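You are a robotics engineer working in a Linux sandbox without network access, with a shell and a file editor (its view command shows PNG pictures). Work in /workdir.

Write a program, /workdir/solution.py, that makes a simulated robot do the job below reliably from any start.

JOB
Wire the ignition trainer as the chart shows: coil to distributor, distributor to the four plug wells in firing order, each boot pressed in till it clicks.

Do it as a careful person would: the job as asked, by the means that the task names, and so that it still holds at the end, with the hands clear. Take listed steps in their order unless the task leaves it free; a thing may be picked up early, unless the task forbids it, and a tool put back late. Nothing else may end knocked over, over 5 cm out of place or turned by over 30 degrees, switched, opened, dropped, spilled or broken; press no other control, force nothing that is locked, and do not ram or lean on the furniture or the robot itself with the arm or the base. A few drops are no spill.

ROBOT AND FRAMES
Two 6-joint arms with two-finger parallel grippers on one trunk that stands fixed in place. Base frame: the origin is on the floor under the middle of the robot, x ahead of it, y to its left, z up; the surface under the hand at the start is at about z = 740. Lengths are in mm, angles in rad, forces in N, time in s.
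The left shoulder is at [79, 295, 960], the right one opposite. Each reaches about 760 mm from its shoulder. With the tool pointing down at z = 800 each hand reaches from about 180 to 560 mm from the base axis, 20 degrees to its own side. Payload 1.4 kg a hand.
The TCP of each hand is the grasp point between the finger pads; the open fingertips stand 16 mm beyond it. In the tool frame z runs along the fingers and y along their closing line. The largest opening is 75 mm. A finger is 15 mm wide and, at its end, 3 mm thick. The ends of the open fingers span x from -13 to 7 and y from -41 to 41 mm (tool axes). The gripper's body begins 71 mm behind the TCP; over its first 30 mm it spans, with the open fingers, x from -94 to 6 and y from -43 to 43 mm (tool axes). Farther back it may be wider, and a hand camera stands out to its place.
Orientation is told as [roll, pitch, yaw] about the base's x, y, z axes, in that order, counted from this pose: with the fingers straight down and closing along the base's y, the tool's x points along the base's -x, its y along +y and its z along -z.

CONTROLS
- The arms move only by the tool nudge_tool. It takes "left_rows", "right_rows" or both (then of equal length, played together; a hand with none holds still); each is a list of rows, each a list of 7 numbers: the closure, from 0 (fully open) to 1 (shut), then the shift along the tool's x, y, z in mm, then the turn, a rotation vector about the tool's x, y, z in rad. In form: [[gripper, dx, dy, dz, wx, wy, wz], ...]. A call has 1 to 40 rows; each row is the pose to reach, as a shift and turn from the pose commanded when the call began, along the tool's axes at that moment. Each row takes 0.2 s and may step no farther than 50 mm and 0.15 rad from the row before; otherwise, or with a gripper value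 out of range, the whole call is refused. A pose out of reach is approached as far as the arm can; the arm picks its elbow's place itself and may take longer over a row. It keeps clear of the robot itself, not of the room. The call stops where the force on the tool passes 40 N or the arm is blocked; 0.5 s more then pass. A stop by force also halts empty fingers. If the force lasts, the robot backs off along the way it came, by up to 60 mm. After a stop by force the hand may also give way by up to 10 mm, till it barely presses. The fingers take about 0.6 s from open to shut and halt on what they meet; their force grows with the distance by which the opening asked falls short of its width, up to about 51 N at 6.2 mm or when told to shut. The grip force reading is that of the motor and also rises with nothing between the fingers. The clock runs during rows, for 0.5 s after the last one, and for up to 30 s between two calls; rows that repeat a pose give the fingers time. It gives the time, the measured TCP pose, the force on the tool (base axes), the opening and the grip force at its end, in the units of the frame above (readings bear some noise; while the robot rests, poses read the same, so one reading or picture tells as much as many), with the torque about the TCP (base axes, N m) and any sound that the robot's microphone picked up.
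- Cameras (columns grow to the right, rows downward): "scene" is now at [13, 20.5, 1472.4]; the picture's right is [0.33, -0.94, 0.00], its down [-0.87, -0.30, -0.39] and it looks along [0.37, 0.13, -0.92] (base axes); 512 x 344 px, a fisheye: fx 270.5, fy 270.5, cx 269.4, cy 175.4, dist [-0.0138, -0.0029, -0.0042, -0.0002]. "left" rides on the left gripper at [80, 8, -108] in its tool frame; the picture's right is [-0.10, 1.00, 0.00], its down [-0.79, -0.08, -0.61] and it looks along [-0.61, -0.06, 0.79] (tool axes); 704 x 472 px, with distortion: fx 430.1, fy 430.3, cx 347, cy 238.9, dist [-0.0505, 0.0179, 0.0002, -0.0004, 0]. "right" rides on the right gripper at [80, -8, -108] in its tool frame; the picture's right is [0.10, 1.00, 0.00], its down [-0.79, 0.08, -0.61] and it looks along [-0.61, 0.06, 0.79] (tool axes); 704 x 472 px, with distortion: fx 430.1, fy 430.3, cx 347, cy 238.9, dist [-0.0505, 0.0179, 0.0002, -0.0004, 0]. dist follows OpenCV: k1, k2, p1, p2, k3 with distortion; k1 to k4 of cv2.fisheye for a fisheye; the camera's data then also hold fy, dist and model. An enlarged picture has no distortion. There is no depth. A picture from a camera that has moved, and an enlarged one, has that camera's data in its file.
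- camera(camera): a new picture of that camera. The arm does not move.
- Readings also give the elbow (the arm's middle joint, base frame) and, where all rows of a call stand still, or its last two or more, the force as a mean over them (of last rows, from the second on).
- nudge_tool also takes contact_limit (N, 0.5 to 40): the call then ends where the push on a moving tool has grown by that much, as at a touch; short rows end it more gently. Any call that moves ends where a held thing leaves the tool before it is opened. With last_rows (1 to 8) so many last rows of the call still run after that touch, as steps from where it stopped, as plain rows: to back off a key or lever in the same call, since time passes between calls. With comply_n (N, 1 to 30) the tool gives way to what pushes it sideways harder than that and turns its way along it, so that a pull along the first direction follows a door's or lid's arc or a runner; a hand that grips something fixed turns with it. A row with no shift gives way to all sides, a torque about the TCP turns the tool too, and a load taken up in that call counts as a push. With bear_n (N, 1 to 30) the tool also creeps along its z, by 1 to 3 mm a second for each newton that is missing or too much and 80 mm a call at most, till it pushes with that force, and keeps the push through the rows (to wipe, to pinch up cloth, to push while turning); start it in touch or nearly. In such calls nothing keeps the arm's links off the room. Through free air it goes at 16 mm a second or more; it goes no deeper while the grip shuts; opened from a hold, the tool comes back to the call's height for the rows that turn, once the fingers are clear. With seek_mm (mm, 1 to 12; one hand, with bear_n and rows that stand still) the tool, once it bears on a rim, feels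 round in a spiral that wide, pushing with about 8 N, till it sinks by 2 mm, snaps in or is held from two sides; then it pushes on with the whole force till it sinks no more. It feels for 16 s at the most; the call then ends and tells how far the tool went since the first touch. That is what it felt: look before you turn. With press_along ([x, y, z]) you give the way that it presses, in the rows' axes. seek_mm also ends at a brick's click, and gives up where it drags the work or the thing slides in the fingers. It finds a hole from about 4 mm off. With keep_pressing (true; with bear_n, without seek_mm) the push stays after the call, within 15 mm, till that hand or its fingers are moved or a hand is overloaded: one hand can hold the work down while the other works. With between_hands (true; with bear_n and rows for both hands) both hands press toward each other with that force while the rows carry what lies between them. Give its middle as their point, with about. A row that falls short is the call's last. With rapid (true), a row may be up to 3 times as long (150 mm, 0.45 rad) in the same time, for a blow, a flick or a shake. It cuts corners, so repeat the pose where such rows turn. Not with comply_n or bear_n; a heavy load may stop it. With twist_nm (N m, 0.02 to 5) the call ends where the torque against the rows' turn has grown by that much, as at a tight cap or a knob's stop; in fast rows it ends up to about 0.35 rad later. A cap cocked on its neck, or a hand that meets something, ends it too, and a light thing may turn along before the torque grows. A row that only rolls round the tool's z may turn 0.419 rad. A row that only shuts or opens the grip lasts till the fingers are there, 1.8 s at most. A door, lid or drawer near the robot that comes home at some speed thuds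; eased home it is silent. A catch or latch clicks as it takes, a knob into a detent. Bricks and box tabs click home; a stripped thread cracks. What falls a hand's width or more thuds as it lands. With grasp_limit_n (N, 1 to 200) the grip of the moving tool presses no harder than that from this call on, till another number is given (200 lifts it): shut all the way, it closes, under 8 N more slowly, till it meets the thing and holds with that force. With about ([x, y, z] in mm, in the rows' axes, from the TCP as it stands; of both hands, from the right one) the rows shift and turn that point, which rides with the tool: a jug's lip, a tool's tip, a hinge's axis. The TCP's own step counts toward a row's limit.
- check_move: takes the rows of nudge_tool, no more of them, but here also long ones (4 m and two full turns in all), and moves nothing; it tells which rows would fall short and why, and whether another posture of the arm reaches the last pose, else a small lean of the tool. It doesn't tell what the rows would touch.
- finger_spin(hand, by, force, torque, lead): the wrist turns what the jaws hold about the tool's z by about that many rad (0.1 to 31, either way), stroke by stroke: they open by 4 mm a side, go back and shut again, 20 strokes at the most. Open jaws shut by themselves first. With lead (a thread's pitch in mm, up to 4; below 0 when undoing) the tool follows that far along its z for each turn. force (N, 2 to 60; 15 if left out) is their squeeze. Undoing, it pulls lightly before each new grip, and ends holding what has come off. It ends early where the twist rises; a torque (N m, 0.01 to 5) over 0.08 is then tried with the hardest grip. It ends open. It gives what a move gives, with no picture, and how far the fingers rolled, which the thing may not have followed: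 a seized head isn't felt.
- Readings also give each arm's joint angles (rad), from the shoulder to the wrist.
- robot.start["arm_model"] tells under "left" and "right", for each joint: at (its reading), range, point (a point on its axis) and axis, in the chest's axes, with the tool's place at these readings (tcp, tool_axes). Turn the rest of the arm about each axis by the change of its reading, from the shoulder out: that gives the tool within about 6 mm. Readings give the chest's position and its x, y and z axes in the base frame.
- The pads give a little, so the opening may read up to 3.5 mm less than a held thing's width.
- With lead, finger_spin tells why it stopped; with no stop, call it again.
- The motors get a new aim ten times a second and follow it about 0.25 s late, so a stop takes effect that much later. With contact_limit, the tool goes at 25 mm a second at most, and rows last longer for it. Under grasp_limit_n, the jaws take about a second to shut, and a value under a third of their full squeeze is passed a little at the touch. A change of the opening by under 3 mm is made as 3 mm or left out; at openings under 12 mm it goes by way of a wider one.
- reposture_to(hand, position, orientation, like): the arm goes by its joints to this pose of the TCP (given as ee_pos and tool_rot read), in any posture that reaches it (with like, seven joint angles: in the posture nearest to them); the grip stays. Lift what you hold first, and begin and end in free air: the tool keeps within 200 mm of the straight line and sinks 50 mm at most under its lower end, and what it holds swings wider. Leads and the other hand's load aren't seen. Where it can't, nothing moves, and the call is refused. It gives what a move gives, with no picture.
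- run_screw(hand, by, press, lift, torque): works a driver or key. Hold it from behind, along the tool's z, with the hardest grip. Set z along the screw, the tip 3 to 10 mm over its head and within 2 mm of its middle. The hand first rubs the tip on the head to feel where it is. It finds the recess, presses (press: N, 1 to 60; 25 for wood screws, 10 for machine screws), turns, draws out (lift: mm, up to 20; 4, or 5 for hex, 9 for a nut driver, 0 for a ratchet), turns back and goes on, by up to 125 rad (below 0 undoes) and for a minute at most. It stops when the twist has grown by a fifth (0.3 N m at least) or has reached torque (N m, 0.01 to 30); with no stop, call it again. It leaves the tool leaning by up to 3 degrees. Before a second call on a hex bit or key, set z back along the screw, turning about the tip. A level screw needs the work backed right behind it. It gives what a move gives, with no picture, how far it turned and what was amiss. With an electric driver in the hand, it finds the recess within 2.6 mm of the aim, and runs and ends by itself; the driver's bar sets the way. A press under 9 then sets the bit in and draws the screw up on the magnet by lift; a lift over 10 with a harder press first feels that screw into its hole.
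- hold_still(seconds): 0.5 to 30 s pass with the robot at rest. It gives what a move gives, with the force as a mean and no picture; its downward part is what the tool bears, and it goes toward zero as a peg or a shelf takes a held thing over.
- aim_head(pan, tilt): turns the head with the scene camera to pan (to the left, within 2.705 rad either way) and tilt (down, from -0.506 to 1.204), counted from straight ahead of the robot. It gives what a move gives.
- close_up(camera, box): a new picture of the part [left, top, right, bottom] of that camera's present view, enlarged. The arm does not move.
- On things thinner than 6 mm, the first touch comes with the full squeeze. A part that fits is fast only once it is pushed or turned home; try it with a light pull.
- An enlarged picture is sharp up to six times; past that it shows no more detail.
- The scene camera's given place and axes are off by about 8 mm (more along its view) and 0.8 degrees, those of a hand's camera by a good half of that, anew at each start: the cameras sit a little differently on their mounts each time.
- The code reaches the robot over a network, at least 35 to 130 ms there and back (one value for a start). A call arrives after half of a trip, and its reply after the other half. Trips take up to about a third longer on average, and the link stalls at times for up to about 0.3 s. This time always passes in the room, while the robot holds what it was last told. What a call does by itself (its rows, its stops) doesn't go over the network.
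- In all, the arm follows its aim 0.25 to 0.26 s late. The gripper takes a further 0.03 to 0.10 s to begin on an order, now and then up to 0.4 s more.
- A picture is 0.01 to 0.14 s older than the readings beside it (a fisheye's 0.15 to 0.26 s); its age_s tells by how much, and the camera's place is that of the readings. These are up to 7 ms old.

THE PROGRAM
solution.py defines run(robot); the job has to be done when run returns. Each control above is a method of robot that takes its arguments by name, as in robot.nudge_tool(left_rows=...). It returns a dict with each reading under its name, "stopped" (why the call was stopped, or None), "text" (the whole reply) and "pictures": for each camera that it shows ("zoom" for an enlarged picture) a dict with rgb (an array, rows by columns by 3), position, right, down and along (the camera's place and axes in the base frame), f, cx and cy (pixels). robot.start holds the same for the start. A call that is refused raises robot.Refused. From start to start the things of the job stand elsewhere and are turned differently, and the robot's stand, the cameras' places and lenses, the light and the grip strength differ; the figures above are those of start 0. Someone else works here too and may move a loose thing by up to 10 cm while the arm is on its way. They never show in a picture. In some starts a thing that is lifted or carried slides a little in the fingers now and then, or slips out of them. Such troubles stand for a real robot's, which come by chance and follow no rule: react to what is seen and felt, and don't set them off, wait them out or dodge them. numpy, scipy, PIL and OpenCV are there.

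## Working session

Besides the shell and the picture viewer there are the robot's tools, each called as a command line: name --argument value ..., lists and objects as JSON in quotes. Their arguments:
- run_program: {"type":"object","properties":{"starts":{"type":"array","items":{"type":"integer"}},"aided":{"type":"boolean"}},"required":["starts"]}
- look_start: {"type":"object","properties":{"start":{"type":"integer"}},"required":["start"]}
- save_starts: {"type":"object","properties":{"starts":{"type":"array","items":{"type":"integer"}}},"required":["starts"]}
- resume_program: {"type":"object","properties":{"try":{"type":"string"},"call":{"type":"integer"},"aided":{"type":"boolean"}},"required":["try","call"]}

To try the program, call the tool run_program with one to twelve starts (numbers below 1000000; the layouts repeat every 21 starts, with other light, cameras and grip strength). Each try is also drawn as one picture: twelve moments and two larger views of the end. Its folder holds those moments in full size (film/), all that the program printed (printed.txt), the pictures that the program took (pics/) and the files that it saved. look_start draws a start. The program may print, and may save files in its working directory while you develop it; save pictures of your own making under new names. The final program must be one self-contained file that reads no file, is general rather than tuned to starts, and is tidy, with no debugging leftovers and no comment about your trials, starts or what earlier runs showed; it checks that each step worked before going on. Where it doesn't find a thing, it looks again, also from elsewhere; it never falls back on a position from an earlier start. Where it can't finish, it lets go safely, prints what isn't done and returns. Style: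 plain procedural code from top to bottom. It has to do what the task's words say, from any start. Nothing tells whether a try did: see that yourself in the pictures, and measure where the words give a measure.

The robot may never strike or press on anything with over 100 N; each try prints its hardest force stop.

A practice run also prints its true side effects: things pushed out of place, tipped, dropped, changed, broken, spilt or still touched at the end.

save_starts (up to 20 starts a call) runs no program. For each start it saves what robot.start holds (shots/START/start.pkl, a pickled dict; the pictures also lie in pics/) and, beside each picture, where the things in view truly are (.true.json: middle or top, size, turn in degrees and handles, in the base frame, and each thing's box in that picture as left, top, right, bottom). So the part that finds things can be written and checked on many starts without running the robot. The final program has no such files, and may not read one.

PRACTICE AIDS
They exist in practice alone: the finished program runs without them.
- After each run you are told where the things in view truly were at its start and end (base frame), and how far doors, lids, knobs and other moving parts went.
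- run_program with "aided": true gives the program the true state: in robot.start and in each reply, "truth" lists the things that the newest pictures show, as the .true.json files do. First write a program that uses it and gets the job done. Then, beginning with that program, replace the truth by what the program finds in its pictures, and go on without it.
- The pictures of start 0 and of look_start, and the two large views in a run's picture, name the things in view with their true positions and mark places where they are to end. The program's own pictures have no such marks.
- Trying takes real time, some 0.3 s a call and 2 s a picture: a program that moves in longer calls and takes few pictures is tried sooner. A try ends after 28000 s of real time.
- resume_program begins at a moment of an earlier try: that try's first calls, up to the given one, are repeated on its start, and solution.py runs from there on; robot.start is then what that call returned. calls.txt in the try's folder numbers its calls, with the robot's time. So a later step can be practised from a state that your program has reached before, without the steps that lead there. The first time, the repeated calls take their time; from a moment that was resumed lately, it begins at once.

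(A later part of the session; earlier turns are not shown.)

View /workdir/v/m.png

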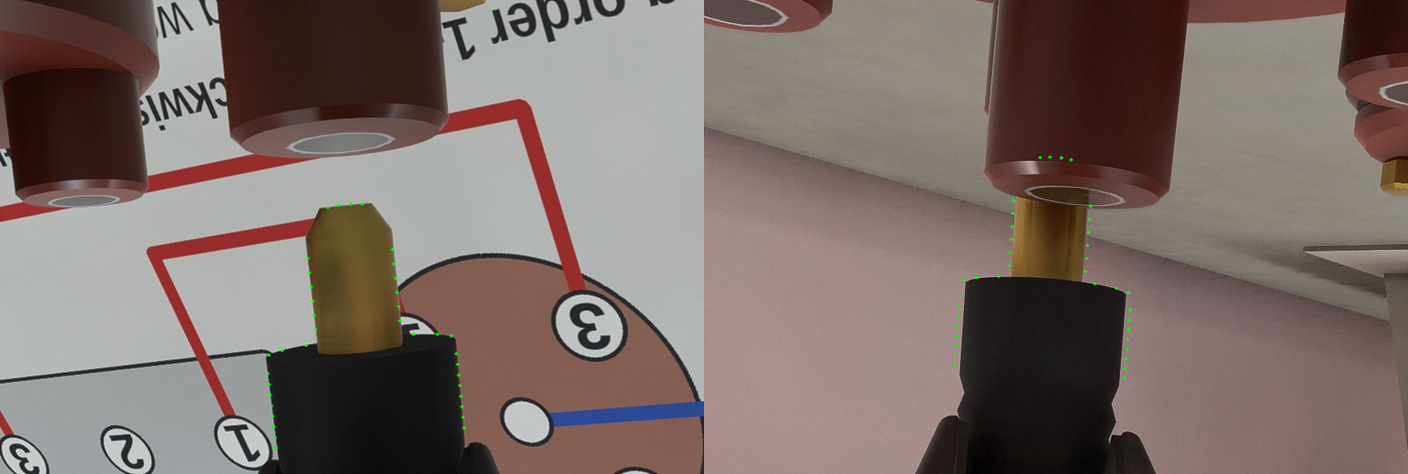

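```bash
cd /workdir; wc -l parts/*.py
```

```text
  162 parts/10_base.py
  194 parts/20_cams.py
  102 parts/25_hand.py
   90 parts/30_trainer.py
  104 parts/35_boots.py
  253 parts/40_motion.py
   62 parts/50_setup.py
  116 parts/55_look.py
  164 parts/60_take.py
   34 parts/70_plug.py
 1281 total
```

```bash
cd /workdir; cat parts/10_base.py parts/20_cams.py parts/25_hand.py
```

```text
"""Wire the ignition trainer: coil to distributor, then the plug leads in firing order.

Lengths are in mm and angles in rad. "World" is the base frame as the scene camera sees the
trainer in it. Each arm's readings are tied to the world by an error model that every picture
of its hand camera refines.
"""
import itertools
from types import SimpleNamespace

import cv2
import numpy as np
from scipy import ndimage
from scipy.sparse import coo_matrix
from scipy.sparse.csgraph import dijkstra

SIDE = {"left": 1, "right": -1}
OTHER = {"left": "right", "right": "left"}
X, Y, UP = np.eye(3)
TABLE = 740.0

# The trainer in its own frame: origin under the distributor's middle, x away from the robot.
SOCKETS = {
    "coil": (0, 104, 842), "centre": (0, 0, 848),
    "tower 1": (-25, -25, 834), "tower 3": (-25, 25, 834),
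    "tower 4": (25, 25, 834), "tower 2": (25, -25, 834),
    "well 1": (0, -126, 800), "well 2": (0, -214, 800),
    "well 3": (0, -302, 800), "well 4": (0, -390, 800),
}
PLATE = (-72.0, 72.0, -459.7, 153.7, 746.0)  # near, far, right, left, top

# Boots: length and radius of the nose, and whole length without the strain relief.
BOOTS = {"short": (13.0, 4.0, 43.0), "long": (20.0, 5.5, 64.0)}
BOOT_RADIUS = 9.0

# Leads in the order of the job: the cord's length and the sockets of its two ends.
LEADS = {
    "coil lead": (240.0, "coil", "centre"),
    "lead 1": (280.0, "tower 1", "well 1"),
    "lead 3": (490.0, "tower 3", "well 3"),
    "lead 4": (590.0, "tower 4", "well 4"),
    "lead 2": (370.0, "tower 2", "well 2"),
}


# ---------------------------------------------------------------- geometry

def unit(v):
    v = np.asarray(v, float)
    return v / np.maximum(np.linalg.norm(v, axis=-1, keepdims=True), 1e-9)


def size(v):
    return np.linalg.norm(v, axis=-1)


def turn(w):
    return cv2.Rodrigues(np.asarray(w, float))[0]


def turn_of(R):
    return cv2.Rodrigues(np.ascontiguousarray(R))[0].ravel()


def across(v, axis):
    """The unit part of v that is square to the unit vector axis."""
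    return unit(v - axis * np.sum(v * axis, -1, keepdims=True))


def heading(angle):
    return np.array([np.cos(angle), np.sin(angle), 0.0])


POINTING_DOWN = np.diag([-1.0, 1.0, -1.0])


def tool_axes(azimuth, tilt):
    """A tool that is swung up from straight down toward the azimuth, its camera underneath."""
    return turn(azimuth * UP) @ turn(-tilt * Y) @ POINTING_DOWN


# ---------------------------------------------------------------- kinematics

JOINT_LOW = np.array([-2.583, -1.535, 0.035, -1.535, 0.035, -2.059])
JOINT_HIGH = np.array([3.019, 2.059, 3.054, 1.535, 3.106, 2.059])
UPPER_ARM, FOREARM, WRIST_LINK = 264.0, 252.24, 74.0
WRIST_TO_TCP = np.array([44.0, 0.0, 166.3])


def about(axis, angle):
    """Rotations about a unit axis by one or many angles."""
    K, angle = np.cross(np.eye(3), axis), np.asarray(angle)[..., None, None]
    return np.eye(3) + np.sin(angle) * K + (1 - np.cos(angle)) * (K @ K)


def chain(hand, q):
    """The tool's place and axes, and the joints' places and axes, for one or many postures."""
    s, q = SIDE[hand], np.moveaxis(q, -1, 0)
    R = about(UP, -s * q[0])
    p = (60, 300 * s, 960) + 20 * R[..., 0]
    points, axes = [p - 20 * R[..., 0]], [-s * R[..., 2]]
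    for angle, link in ((q[1], (0, 0, UPPER_ARM)), (q[2] - np.pi / 2, (245, 0, 60)),
                        (q[3], (WRIST_LINK, 0, 0))):
        points.append(p)
        axes.append(R[..., 1])
        R = R @ about(Y, angle)
        p = p + R @ link
    axes.append(s * R[..., 2])
    R = R @ about(UP, s * (q[4] - np.pi / 2))
    axes.append(-s * R[..., 0])
    R = R @ about(X, -s * q[5]) @ about(Y, np.pi / 2)
    return p + R @ WRIST_TO_TCP, R, np.stack(points + [p, p], -2), np.stack(axes, -2)


def solve(hand, p, R, offsets=0.0):
    """Joint angles for one or many tool poses, and how far (rad) they stay from any limit."""
    s = SIDE[hand]
    x, y, z = R[..., 0], R[..., 1], R[..., 2]
    wrist = p - R @ WRIST_TO_TCP - (60, 300 * s, 960)
    azimuth = np.arctan2(wrist[..., 1], wrist[..., 0])
    out = np.stack([np.cos(azimuth), np.sin(azimuth), 0 * azimuth], -1)
    slope = np.arctan2(z[..., 2], np.sum(z * out, -1))
    slope = np.where(slope > np.pi / 2, slope - 2 * np.pi, slope)
    swing = np.arcsin(np.clip(np.sum(z * np.cross(UP, out), -1), -1, 1))
    normal = np.cos(slope)[..., None] * UP - np.sin(slope)[..., None] * out
    roll = np.arctan2(np.sum(normal * y, -1), -np.sum(normal * x, -1))
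    a = size(wrist[..., :2]) - 20 - WRIST_LINK * np.cos(slope)
    b = wrist[..., 2] - WRIST_LINK * np.sin(slope)
    span, spread = np.hypot(a, b), UPPER_ARM ** 2 - FOREARM ** 2
    upper = np.arctan2(b, a) + np.arccos(np.clip((span + spread / span) / (2 * UPPER_ARM), -1, 1))
    lower = np.arctan2(b, a) - np.arccos(np.clip((span - spread / span) / (2 * FOREARM), -1, 1))
    lower = lower - np.arctan2(60, 245)
    q = np.stack([-s * azimuth, np.pi / 2 - upper, upper - lower, lower - slope,
                  np.pi / 2 + s * swing, -s * roll], -1)
    room = np.minimum(q - offsets - JOINT_LOW, JOINT_HIGH - q + offsets).min(-1)
    return q, np.minimum(room, (UPPER_ARM + FOREARM - span) / 150)


def read_pose(reply, hand):
    roll, pitch, yaw = reply[hand + "_tool_rot"]
    R = turn(yaw * UP) @ turn(pitch * Y) @ turn(roll * X) @ POINTING_DOWN
    return np.array(reply[hand + "_ee_pos"], float), R


# An arm's error model: offsets of the joints, their sag under the links' weight, a shift of the
# arm's foot, and a shift and turn of the camera on its mount.
ARM_SPREAD = np.r_[[0.03] * 6, 0.002, 0.002, 0.005, 0.005, [9.0] * 3, [4.5, 3.5, 5.5], [0.006] * 3]
LINK_WEIGHTS = np.array([0.0147, 0.0098, 0.0039, 0.0039, 0.0059])  # N m for each mm of lever


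def misreading(hand, q, errors):
    """By how much the joints' true angles exceed their readings q."""
    p, R, points, axes = chain(hand, q)
    middles = np.vstack([(points[1:4] + points[2:5]) / 2, points[4], p + R @ (-44, 0, -100)])
    loads = [np.cross(UP, LINK_WEIGHTS[j - 1:] @ (middles[j - 1:] - points[j])) @ axes[j]
             for j in range(1, 5)]
    return errors[:6] + np.r_[0, errors[6:10] * loads, 0]


def true_tool(hand, q, errors):
    """Where the tool is in the world when the joints read q."""
    p, R = chain(hand, q + misreading(hand, q, errors))[:2]
    return p + errors[10:13], R

# ---------------------------------------------------------------- cameras and outlines

def camera_axes(cam):
    return np.array([cam["right"], cam["down"], cam["along"]], float)


def placed(cam, position, axes):
    return dict(cam, position=position, right=axes[0], down=axes[1], along=axes[2])


def nudged_camera(cam, change):
    """The camera after a shift (the first three values) and a turn about its own place."""
    return placed(cam, cam["position"] + change[:3], camera_axes(cam) @ turn(change[3:6]).T)


def project(cam, points):
    local = (np.asarray(points, float) - cam["position"]) @ camera_axes(cam).T
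    flat = local[..., :2] / np.maximum(local[..., 2:], 1.0)
    r2 = np.sum(flat ** 2, -1, keepdims=True)
    k = cam.get("dist")
    if cam.get("model") == "fisheye":
        angle = np.arctan(np.sqrt(r2 + 1e-12))
        flat = flat * angle * np.polyval([*k[::-1], 1], angle ** 2) / np.sqrt(r2 + 1e-12)
    elif k is not None:
        r2, skew = np.minimum(r2, 2.0), np.array([k[3], k[2]])
        radial = np.polyval([k[4], k[1], k[0], 1], r2)
        flat = flat * (radial + 2 * flat @ skew[:, None]) + r2 * skew
    return flat * (cam["f"], cam.get("fy", cam["f"])) + (cam["cx"], cam["cy"])


def ray(cam, pixels):
    pixels = np.asarray(pixels, float)
    K = np.array([[cam["f"], 0, cam["cx"]], [0, cam.get("fy", cam["f"]), cam["cy"]], [0, 0, 1]])
    undo = cv2.fisheye.undistortPoints if cam.get("model") == "fisheye" else cv2.undistortPoints
    flat = undo(pixels.reshape(-1, 1, 2), K, np.array(cam.get("dist", [0] * 4), float))
    local = np.c_[flat.reshape(-1, 2), np.ones(len(flat))]
    return unit(local @ camera_axes(cam)).reshape(*pixels.shape[:-1], 3)


def at_height(cam, pixels, z):
    d = ray(cam, pixels)
    return cam["position"] + d * (z - cam["position"][2]) / d[..., 2:]


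def in_view(cam, pixels, rim=4):
    height, width = cam["rgb"].shape[:2]
    return np.all((pixels > rim) & (pixels < (width - 1 - rim, height - 1 - rim)), -1)


def prepared(picture):
    smooth = cv2.GaussianBlur(picture["rgb"].astype(np.float32), (0, 0), 0.8)
    return dict(picture, smooth=smooth, tones=np.log(smooth + 20))


def sample(image, pixels):
    grid = pixels.astype(np.float32).reshape(len(pixels), -1, 2)
    values = cv2.remap(image, grid, None, cv2.INTER_LINEAR, borderMode=cv2.BORDER_REPLICATE)
    return values.reshape(*pixels.shape[:-1], *image.shape[2:])


# An outline is an array of samples: place, direction along the edge, outward direction, and the
# way in which the colour's logarithm changes outward (all zero: any change).
DARK = np.array([1, 1, 1]) / 3
RED = np.array([-1, 0.5, 0.5])
BRASS = np.array([-0.4, -0.6, 1])
ANY = np.zeros(3)


def outline(places, along, outward, tone):
    return np.stack(np.broadcast_arrays(places, along, outward, tone), 1)


def arc(centre, radius, tone, angles, u=X, v=Y):
    c, s = np.cos(angles)[:, None], np.sin(angles)[:, None]
    return outline(centre + radius * (c * u + s * v), c * v - s * u, c * u + s * v, tone)


def line(a, b, outward, tone, count):
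    a, b = np.array(a, float), np.array(b, float)
    return outline(a + (b - a) * (np.arange(count)[:, None] + 0.5) / count, unit(b - a), outward, tone)


def flanks(eye, a, b, radius, tone, count):
    """The two sides of a cylinder from a to b, as seen from the eye."""
    axis = unit(b - a)
    toward = across(eye - a, axis)
    lean = radius / max((eye - a) @ toward, 2 * radius)
    sides = [lean * toward + s * np.sqrt(1 - lean ** 2) * np.cross(axis, toward) for s in (1, -1)]
    return np.concatenate([line(a + radius * n, b + radius * n, n, tone, count) for n in sides])


def drawn(cam, edges):
    """An outline's pixels, its outward normals there, and which samples can be seen."""
    pixels, ahead, beside = project(cam, [edges[:, 0], edges[:, 0] + 0.2 * edges[:, 1],
                                          edges[:, 0] + 0.2 * edges[:, 2]])
    normals = unit((ahead - pixels)[:, ::-1] * (1, -1))
    normals *= np.where(np.sum(normals * (beside - pixels), -1) < 0, -1, 1)[:, None]
    seen = in_view(cam, pixels) & ((edges[:, 0] - cam["position"]) @ cam["along"] > 20)
    if "hidden" in cam:
        seen &= sample(cam["hidden"], pixels[:, None])[:, 0] == 0
    return pixels, normals, seen


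def contrast(cam, pixels, step, tone):
    change = sample(cam["tones"], pixels + step) - sample(cam["tones"], pixels - step)
    return np.where(tone.any(-1), np.sum(change * tone, -1), 0.6 * size(change))


def snap(cam, edges, reach):
    """For each sample the best edge within reach (px): its pixel, its normal and a weight."""
    pixels, normals, seen = drawn(cam, edges)
    n, rows = normals[:, None], np.arange(len(edges))
    steps = np.arange(-reach - 0.5, reach + 0.6, 0.5)
    found = contrast(cam, pixels[:, None] + steps[:, None] * n, n, edges[:, None, 3])
    inner = found[:, 1:-1]
    peaks = (inner >= found[:, 2:]) & (inner > found[:, :-2])
    merit = peaks * np.sqrt(np.clip(inner, 0, 0.6)) * np.exp(-0.5 * (steps[1:-1] / reach) ** 2)
    best = merit.argmax(1)
    pixels = pixels + steps[best + 1, None] * normals
    # The edge proper lies where the colour is half way between those of its two sides.
    for _ in range(2):
        colours = sample(cam["smooth"], pixels[:, None] + np.linspace(-2, 2, 9)[:, None] * n)
        jump = colours[:, -1:] - colours[:, :1]
        share = np.sum((colours - colours[:, :1]) * jump, -1) / (np.sum(jump ** 2, -1) + 1e-6)
        offset = 2.25 - 0.5 * np.clip(share, 0, 1).sum(1)
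        pixels = pixels + np.clip(offset, -0.7, 0.7)[:, None] * normals
    return pixels, normals, seen * peaks[rows, best] * np.clip((inner[rows, best] - 0.04) / 0.1, 0, 1)


def search(views_of, prior, cov, count=6000):
    """The values, of the many that the prior allows, at which the outlines suit their pictures best.

    views_of(values) lists pairs of a camera and an outline. Gives the values and their merit."""
    root, dice, parts = np.linalg.cholesky(cov), np.random.default_rng(0), []
    nudged = [views_of(prior + 0.05 * column) for column in root.T]
    for k, (cam, edges) in enumerate(views_of(prior)):
        pixels, normals, seen = drawn(cam, edges)
        seen = np.flatnonzero(seen)[::1 + seen.sum() // 160]
        slopes = np.array([(project(v[k][0], v[k][1][seen, 0]) - pixels[seen]) / 0.05 for v in nudged])
        if len(seen):
            parts.append((cam, pixels[seen, None], normals[seen, None], edges[seen, None, 3], slopes))
    if not parts:
        return prior, 0.0
    slopes = np.concatenate([part[4] for part in parts], 1)
    motion = np.einsum("inc,jnc->ij", slopes, slopes) / slopes.shape[1]
    step = max(np.sqrt(np.trace(motion)) / 6, 2.0)
    draws = 1.2 * dice.standard_normal((count, len(prior)))
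    while True:
        merit = np.concatenate([
            np.clip(contrast(cam, pixels + np.einsum("di,inc->ndc", draws, slope), step * normals, tone)
                    / 0.25, -1, 1) for cam, pixels, normals, tone, slope in parts]).mean(0)
        merit -= 0.006 * np.sum(draws ** 2, 1)
        best = draws[np.argsort(-merit)[:40]]
        if step < 1.6:
            return prior + root @ best[0], merit.max()
        spread = np.linalg.cholesky(np.linalg.inv(2 * np.eye(len(prior)) + 2 * motion / step ** 2))
        draws = (best[:, None] + dice.standard_normal((40, 30, len(prior))) @ spread.T)
        draws, step = np.vstack([best, *draws]), step / 1.5


def support(views, within=1.2):
    """The share of the visible samples that lie on a fitting edge of their picture."""
    hits = total = 0
    for cam, edges in views:
        pixels, _, seen = drawn(cam, edges)
        found, _, weight = snap(cam, edges, 2 * within)
        hits += np.sum(weight * (size(found - pixels) < within))
        total += seen.sum()
    return hits / max(total, 12)


def adjust(views_of, prior, cov, start=None, reaches=(8, 5, 3, 2, 2), noise=0.6):
    """Fit values to pictures: the values, their covariance and the support that they find."""
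    x = np.array(prior if start is None else start, float)
    belief, deltas = np.linalg.inv(cov), 0.01 * np.sqrt(np.diag(cov))

    def pixels_at(values):
        return np.concatenate([project(cam, edges[:, 0]) for cam, edges in views_of(values)])

    for reach in reaches:
        found, normals, weight = (np.concatenate(part) for part in
                                  zip(*[snap(cam, edges, reach) for cam, edges in views_of(x)]))
        pixels = pixels_at(x)
        miss = np.sum((found - pixels) * normals, -1)
        J = np.stack([np.sum((pixels_at(x + d) - pixels) * normals, -1) for d in np.diag(deltas)], 1)
        J, step = J / deltas, np.zeros(len(x))
        for scale in np.linspace(reach, max(noise, reach / 4), 6):
            w = weight / (1 + ((miss - J @ step) / scale) ** 2) ** 2 / max(noise, reach / 3) ** 2
            information = belief + J.T @ (w[:, None] * J)
            step = np.linalg.solve(information, J.T @ (w * miss) + belief @ (prior - x))
        x = x + step
    return x, np.linalg.inv(information), support(views_of(x), 2 * noise)



# ---------------------------------------------------------------- the hand and its camera

# A finger, in tool axes and outward from its inner face: its ridge on the camera's side and the
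# slanting edge of its inner face.
FINGER_RIDGE = np.array([(6.5, 3, 16), (6.5, 4, 8), (6.5, 5.6, 0), (6.5, 6.7, -8), (6.5, 12.7, -24),
                         (6.5, 19.5, -40)])
FINGER_SLANT = np.array([(-4.9, 0, 16), (-8.4, 0, 12), (-14.1, 0, 6), (-20.2, 0, -2), (-29.1, 0, -16),
                         (-41.2, 0, -34)])


def mount(hand, errors=np.zeros(19)):
    """The hand camera's place and axes in the tool's frame."""
    s = SIDE[hand]
    along = unit([-0.609, -0.06 * s, 0.791])
    right = across(np.array([-0.0975 * s, 0.995, 0]), along)
    axes = np.array([right, np.cross(along, right), along])
    return np.array([79.8, 7.8 * s, -108]) + errors[13:16], axes @ turn(errors[16:19]).T


def joints_at_picture(hand, picture):
    place, axes = mount(hand)
    R = camera_axes(picture).T @ axes
    return solve(hand, picture["position"] - R @ place, R)[0]


def hand_camera(hand, picture, errors):
    """The picture with the place and axes that its camera truly had, by the error model."""
    p, R = true_tool(hand, picture["joints"], errors)
    place, axes = mount(hand, errors)
    return placed(picture, p + R @ place, axes @ R.T)


def finger_outline(opening):
    parts = []
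    for s in (1, -1):
        ridge, slant = ((edge + (0, opening / 2, 0)) * (1, s, 1) for edge in (FINGER_RIDGE, FINGER_SLANT))
        parts += [line(a, b, s * Y, DARK, 4) for a, b in itertools.pairwise(ridge)]
        parts += [line(a, b, (UP - X) / 2 - s * Y, DARK, 4) for a, b in itertools.pairwise(slant)]
        parts.append(line(ridge[0] - 2.7 * s * Y, ridge[0] - 0.5 * s * Y, UP, DARK, 4))
    return np.concatenate(parts)


def blotted(cam, bodies, rim):
    """A mask of what convex bodies, given by their corners, hide from the camera."""
    mask = np.zeros(cam["rgb"].shape[:2], np.uint8)
    for corners in bodies:
        hull = cv2.convexHull(np.clip(project(cam, corners), -9000, 9000).astype(np.int32))
        cv2.fillConvexPoly(mask, hull, 1)
        cv2.polylines(mask, [hull], True, 1, rim)
    return mask


def finger_bodies(opening):
    """The fingers, slice by slice, in the tool's frame."""
    ridge = np.vstack([FINGER_RIDGE, (6.5, 27, -64)])
    bodies = []
    for s, (a, b) in itertools.product((1, -1), itertools.pairwise(ridge)):
        corners = [corner for x, y, z in (a, b) for corner in
                   ((x, y, z), (x, 0, z), (np.interp(z, (-64, -2, 16), (-62, -20.2, -4.9)), 0, z))]
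        bodies.append((np.array(corners) + (0, opening / 2, 0)) * (1, s, 1))
    return bodies + [np.array(list(itertools.product((7, -94), (-70, 70), (-56, -66))))]


def find_mount(hand, picture, opening, errors, cov):
    """Refine the camera's mount from the fingers in its picture; also tell how well they fit."""
    edges, picture = finger_outline(opening), dict(picture, hidden=0 * picture["hidden"])

    def views_of(values):
        return [(placed(picture, *mount(hand, np.r_[errors[:13], values])), edges)]

    start = search(views_of, errors[13:], cov[13:, 13:])[0]
    values, spread, fit = adjust(views_of, errors[13:], cov[13:, 13:], start, (5, 3, 2))
    errors, cov = np.r_[errors[:13], values], cov.copy()
    cov[13:, 13:] = spread + np.diag([0.3] * 3 + [0.002] * 3) ** 2
    return errors, cov, fit


PICTURE_NOISE = np.diag([0.8] * 3 + [0.004] * 3) ** 2  # of a camera's pose, beyond the error model


def learn_from(hand, picture, edges_for, errors, cov):
    """Fit a hand picture to outlines in the world, and let the error model follow.

    Gives the fitted camera, the new errors and their covariance, and the fit's support."""
    def change_from(cam, values):
        other = hand_camera(hand, picture, values)
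        return np.r_[other["position"] - cam["position"], turn_of(camera_axes(other).T @ camera_axes(cam))]

    cam = hand_camera(hand, picture, errors)
    J = np.stack([change_from(cam, errors + d) for d in np.diag(0.01 * ARM_SPREAD)], 1) / (0.01 * ARM_SPREAD)
    S = J @ cov @ J.T + PICTURE_NOISE
    edges = edges_for(cam["position"])
    change = search(lambda values: [(nudged_camera(cam, values), edges)], np.zeros(6), S)[0]
    edges = edges_for(cam["position"] + change[:3])
    change, spread, fit = adjust(lambda values: [(nudged_camera(cam, values), edges)], np.zeros(6), S, change,
                                 (6, 4, 2.5, 2), 0.8)
    gain = cov @ J.T @ np.linalg.inv(S)
    learnt = errors + gain @ change
    learnt += gain @ (J @ (learnt - errors) - change_from(cam, learnt))
    return nudged_camera(cam, change), learnt, cov - gain @ (S - spread) @ gain.T, fit
```

```bash
cd /workdir; cat parts/30_trainer.py parts/35_boots.py parts/50_setup.py
```

```text
# ---------------------------------------------------------------- the trainer

# Solids are upright blocks with round corners: middle (x, y), half sizes, corner radius and top.
TRAINER_SOLIDS = np.array(
    [(0, -153, 72, 306, 0, 746), (0, -258, 34, 160, 10, 790), (0, 0, 0, 0, 48, 819), (0, 104, 0, 0, 26, 826)]
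    + [(x, y, 0, 0, 16 if "well" in name else 10, z) for name, (x, y, z) in SOCKETS.items()], float)
RING = np.linspace(0, 2 * np.pi, 12, endpoint=False)


def gap_to(solids, points):
    beside = size(np.maximum(np.abs(points[..., None, :2] - solids[:, :2]) - solids[:, 2:4], 0)) - solids[:, 4]
    return np.maximum(beside, points[..., None, 2] - solids[:, 5]).min(-1)


def to_world(site, points):
    return np.asarray(points, float) @ site.axes.T + site.origin


def to_trainer(site, points):
    return (points - site.origin) @ site.axes


def trainer_outline(site, eye, solids=TRAINER_SOLIDS):
    """The trainer's edges that can be seen from the eye, in the world."""
    eye, parts = to_trainer(site, eye), []
    blocks = ((PLATE, TABLE, DARK, (50, 30, 14, 14)),  # the plate, its name tag and the cover's flange
              ((-69.2, -54.9, -353.1, -162.9, 746), 746, -DARK, (12, 12, 5, 5)),
              ((-50.2, 50.2, -434.9, -80.7, 753), 746, -DARK, (20, 0, 8, 8)))
    for (near, far, right, left, top), foot, tone, counts in blocks:
        sides = (((near, right), (near, left), -X), ((far, right), (far, left), X),
                 ((near, right), (far, right), -Y), ((near, left), (far, left), Y))
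        for (a, b, outward), count in zip(sides, counts):
            z = foot if (eye[:2] - a) @ outward[:2] > 0 else top
            parts.append(line((*a, z), (*b, z), outward, tone, count))
    parts += [arc(np.array([-61, y, 749.3]), 5.3, -DARK, RING[::2]) for y in (143.2, -449.2)]
    for name, mouth in SOCKETS.items():
        bore, wall = {"well": (5.9, 15.6), "coil": (4.0, 10.3)}.get(name[:4], (4.0, 9.4))
        parts += [arc(np.array(mouth), bore, DARK, RING), flanks(eye, mouth - 2 * UP, mouth - 10 * UP, wall, ANY, 3)]
    skirt = arc(790.1 * UP, 47.7, RED, np.arctan2(eye[1], eye[0]) + np.linspace(-1.2, 1.2, 14))
    skirt[:, 2] = -UP
    edges = np.concatenate(parts + [skirt, flanks(eye, 792 * UP, 814 * UP, 47.7, RED, 6),
                                    flanks(eye, 104 * Y + 755 * UP, 104 * Y + 805 * UP, 26.7, DARK, 6)])
    sight = edges[:, :1] + unit(eye - edges[:, :1]) * np.geomspace(3, 160, 20)[:, None]
    edges = edges[(gap_to(solids, sight) > -1.5).all(1)]
    edges[:, :3] = edges[:, :3] @ site.axes.T
    edges[:, 0] += site.origin
    return edges


def spot_trainer(cam):
    """The trainer's rough place and yaw: a dark plate with a red cap, on a light table."""
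    tones = cam["tones"]
    light, red = tones.mean(2), np.clip(-tones @ RED, 0, 0.4).astype(np.float32)
    near, far, right, left, top = PLATE
    ys = np.linspace(right + 15, left - 15, 16)
    plate = ([(near + 7, y, top) for y in ys if not -330 < y < -180]
             + [(near + 25, y, top) for y in (60, 100, 140, -70)] + [(x, right + 8, top) for x in (-40, 0, 40)])
    around = ([(near - 10, y, TABLE) for y in ys] + [(-30, y, 790) for y in np.linspace(-100, -420, 8)]
              + [(x, y, TABLE) for x in (-50, -20) for y in (left + 12, right - 12)])
    cap = [(x, y, 822) for x in (-35, -10, 10, 35) for y in (-12, 12)] + [(0, y, 824) for y in (-38, 38, 86, 122)]
    grid = np.stack(np.meshgrid(np.arange(330, 680, 5.0), np.arange(-150, 450, 5.0), [0]), -1).reshape(-1, 1, 3)
    found = []
    for yaw in np.linspace(-0.3, 0.3, 21):
        dark, bright, capped = (sample(image, project(cam, grid + points @ about(UP, yaw).T)).mean(1)
                                for image, points in ((light, plate), (light, around), (red, cap)))
        merit = bright - dark + 2 * capped
        found.append((merit.max(), *grid[merit.argmax(), 0, :2], yaw))
    return np.array(max(found)[1:])


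def site_at(values):
    return SimpleNamespace(origin=np.r_[values[:2], 0], yaw=values[2], axes=about(UP, values[2]))


def fit_trainer(cams, rough):
    """The trainer's place and yaw with the scene camera's error, and the support for them."""
    first = site_at(rough)
    edges = trainer_outline(first, cams[0]["position"])

    def views_of(values):
        moved, shifted = site_at(values), edges.copy()
        shifted[:, 0] = to_world(moved, to_trainer(first, edges[:, 0]))
        return [(nudged_camera(cam, values[3:]), shifted) for cam in cams]

    prior = np.r_[rough, np.zeros(6)]
    start = search(views_of, prior, np.diag([12, 12, 0.025, 3, 3, 8, 0.005, 0.005, 0.005]) ** 2)[0]
    values, _, fit = adjust(views_of, prior, np.diag([50, 50, 0.1, 5, 5, 8, 0.008, 0.008, 0.008]) ** 2, start)
    return values, fit


# ---------------------------------------------------------------- boots in pictures

def ramp(values, low, high):
    return np.clip((values - low) / (high - low), 0, 1).astype(np.float32)


def tinted(cam, cast=0.0):
    """The picture with maps of its light, and of how much each pixel looks like cord, brass or rubber."""
    r, g, b = np.moveaxis(cam["tones"] - cast, -1, 0)
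    red, blue = ramp(r - g, 0.55, 0.85), ramp(b - r, 0.4, 0.7)
    brass = ramp(g - b, 0.1, 0.25) * ramp(r - b, 0.25, 0.45) * (1 - red)
    light = np.max([r, g, b], 0).astype(np.float32)
    level = np.percentile(light, 65)
    return dict(cam, red=red, blue=blue, brass=brass, light=light,
                rubber=ramp(level - light, 0.3, 0.55) * (1 - red) * (1 - blue))


def new_boot(kind, colour, tip, axis):
    """A boot; its axis runs from its back, where the cord enters, to its tip."""
    return SimpleNamespace(kind=kind, colour=colour, tip=tip, axis=axis, back=tip - BOOTS[kind][2] * axis)


def boot_merit(cams, boots):
    """How much the pictures look like each of many boots, from 0 to 1."""
    def look(name, alongs, asides=(0,)):
        along, aside = np.array(list(itertools.product(alongs, asides)), float).T[:, :, None]
        places = boots.back[:, None] + along * boots.axis[:, None] + aside * side[:, None]
        return sample(cam[name], project(cam, places))

    nose, radius, length = BOOTS[boots.kind]
    body, snout = np.linspace(3, length - nose - 3, 4), length - nose + np.array([0.3, 0.7]) * nose
    merit = 1.0
    for cam in cams:
        side = unit(np.cross(boots.axis, boots.back - cam["position"]))
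        cord = np.sort(look(boots.colour, (-9, -13, -18, -23), (-1.5, 1.5)), 1)[:, 3:].mean(1)
        dark = np.c_[look("rubber", body, (-7, 0, 7)), look("rubber", (-3.5,), (-2, 2))].mean(1)
        front = look("brass" if boots.kind == "short" else "rubber", snout, (2 - radius, radius - 2)).mean(1)
        level = np.median(look("light", body, (-4, 4)), 1)[:, None]
        around = np.c_[look("light", body, (-11, 11)), look("light", snout, (-radius - 3, radius + 3)),
                       look("light", (length + 3,), (-2, 2)), look("light", (-5,), (-8, 8))]
        around = ramp(around - level, 0.1, 0.5).mean(1)
        merit = merit * (0.05 + 0.95 * cord) * dark ** 2 * (0.1 + 0.9 * front) * (0.2 + 0.8 * around)
    return merit ** (1 / len(cams))


def boot_outline(boot, eye, shown=99.0):
    """A boot's edges as seen from the eye, as far back as it is shown behind its nose."""
    def face(back, r, tone, angles, outward):
        centre = tip - back * axis
        edges = arc(centre, r, tone, np.array(angles), side, toward * np.sign((centre - eye) @ outward))
        edges[:, 2] = outward
        return edges

    nose, radius, length = BOOTS[boot.kind]
    tip, axis, tone = boot.tip, boot.axis, BRASS if boot.kind == "short" else DARK
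    toward = across(eye - tip, axis)
    side, corners = np.cross(axis, toward), np.r_[0.3:1.0:3j, np.pi - 1.0:np.pi - 0.3:3j]
    parts = [flanks(eye, tip - 3.5 * axis, tip - (nose - 1.5) * axis, radius, tone, 6),
             flanks(eye, tip - (nose + 1) * axis, tip - min(length - 3, nose + shown) * axis, 8.95, DARK, 8),
             face(0, radius - 1.7, tone, np.r_[0.8:2.34:4j], axis), face(nose, 8.9, DARK, corners, axis)]
    if shown > length:
        parts += [face(length, 7.5, DARK, corners[[1, 4]], -axis),
                  flanks(eye, tip - (length + 8) * axis, tip - (length + 13) * axis, 4, ANY, 2)]
    return np.concatenate(parts)


def moved_boot(boot, values):
    """The boot, or as many as there are values, after a shift of its middle and a small turn about it."""
    half, axis = BOOTS[boot.kind][2] / 2, unit(boot.axis + np.cross(values[..., 3:], boot.axis))
    return new_boot(boot.kind, boot.colour, boot.tip + values[..., :3] + half * (axis - boot.axis), axis)


def fit_boot(cams, boot, spread):
    """Fit a boot to pictures, given the spread of its shift and turn. Its merit tells how well that went."""
    def views_of(values):
        return [(cam, boot_outline(moved_boot(boot, values), cam["position"])) for cam in cams]

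    dice, best = np.random.default_rng(0), np.zeros((30, 6))
    for scale in (1.0, 0.5, 0.3, 0.15):
        draws = np.vstack([best, *(best + scale * dice.standard_normal((60, 30, 6)))])
        merit = boot_merit(cams, moved_boot(boot, draws * spread)) - 0.004 * np.sum(draws ** 2, 1)
        best = draws[np.argsort(-merit)[:30]]
    reach = np.clip(1.6 * cams[0]["f"] / ((boot.tip - cams[0]["position"]) @ cams[0]["along"]), 2, 6)
    values, _, fit = adjust(views_of, np.zeros(6), np.diag(spread) ** 2, best[0] * spread, (reach, reach, 2, 2), 0.8)
    boot = moved_boot(boot, values)
    boot.merit = np.sqrt(max(merit.max(), 0) * fit)
    return boot


def fit_held(cams, boot, opening, spread):
    """Fit a held boot to pictures, all in the tool's frame; the fingers squeeze it narrow."""
    def views_of(values):
        moved = moved_boot(boot, np.r_[values[:3] @ axes, values[3:] @ axes[1:]])
        edges = boot_outline(moved, cams[0]["position"], 9)
        edges[:, 0, 1] += (edges[:, 0, 1] - moved.tip[1]) * (min(opening + 1.6, 18) / 18 - 1)
        return [(cam, edges) for cam in cams]

    axes, cov = np.array([boot.axis, Y, np.cross(boot.axis, Y)]), np.diag(spread) ** 2
    values, _, fit = adjust(views_of, np.zeros(5), cov, search(views_of, np.zeros(5), cov)[0], (6, 4, 3, 2), 0.7)
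    boot = moved_boot(boot, np.r_[values[:3] @ axes, values[3:] @ axes[1:]])
    boot.merit = fit
    return boot


# ---------------------------------------------------------------- getting to know the place

def find_trainer(job):
    for pan, tilt in ((0, 1.1), (0.2, 1.0), (-0.2, 1.15)):
        job.reply = job.robot.aim_head(pan=pan, tilt=tilt)
        send(job, {"left": np.array([job.arms["left"].aim])})
        rough = spot_trainer(scene_picture(job))
        cams = [scene_picture(job, to_world(site_at(rough), (0, y, 800))) for y in (30, -160, -350)]
        values, fit = fit_trainer(cams, rough)
        log("trainer", values, fit, keep=cams)
        if fit > 0.4:
            job.site, job.scene_error = site_at(values), values[3:]
            return
    raise Trouble("the trainer was not found")


# Views for each arm's calibration: the point looked at (trainer's frame), the tool's azimuth
# and tilt, and the distance.
CALIBRATION_VIEWS = {
    "left": (((0, -30, 800), -0.3, 0.3, 340), ((0, 20, 820), 0.5, 0.7, 260), ((0, 20, 820), -1.2, 0.5, 250),
             ((0, -40, 820), -0.5, 0.85, 230), ((-20, 60, 790), 1.3, 0.15, 270)),
    "right": (((0, -300, 790), 0.2, 0.3, 340), ((0, -370, 790), -0.5, 0.6, 250), ((0, -330, 790), 1.3, 0.4, 260),
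              ((0, -60, 810), 0.8, 0.8, 250), ((-20, -380, 780), -1.3, 0.15, 270)),
}


def calibrate(job, hand):
    """Tie the arm's readings to the world by looking at the trainer from several postures."""
    arm, good, mounted = job.arms[hand], 0, False
    for point, azimuth, tilt, distance in CALIBRATION_VIEWS[hand]:
        R = tool_axes(azimuth + job.site.yaw, tilt)
        places = (to_world(job.site, point) - R @ mount(hand, arm.errors)[0]
                  - np.arange(distance, distance + 200, 20)[:, None] * (R @ unit([-0.38, 0, 0.92])))
        q, room = reach(job, hand, places, R[None])
        usable = (room > 0.08) & (np.minimum(*room_around(job, hand, q)) > 45)
        if not usable.any():
            log("no view", hand, point)
            continue
        travel(job, hand, places[usable.argmax()], R)
        picture = hand_picture(job, hand)
        if not mounted:
            errors, cov, fit = find_mount(hand, picture, opening_of(job, hand), arm.errors, arm.cov)
            mounted = fit > 0.75
            log("mount", hand, errors[13:16], fit)
            if not mounted:
                continue
            arm.errors, arm.cov = errors, cov
            picture = hand_picture(job, hand)
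        cam, errors, cov, fit = learn_from(hand, picture, lambda eye: trainer_outline(job.site, eye),
                                           arm.errors, arm.cov)
        log("view", hand, fit, cam["position"] - hand_camera(hand, picture, arm.errors)["position"], keep=cam)
        if fit > 0.45:
            arm.errors, arm.cov, good = errors, cov, good + 1
    if good < 2:
        raise Trouble(f"the {hand} arm could not be calibrated")


def new_job(robot):
    return SimpleNamespace(robot=robot, reply=robot.start, arms={hand: new_arm(robot.start, hand) for hand in SIDE},
                           site=None, scene=None, scene_error=np.zeros(6), seated={}, clicked=False)
```

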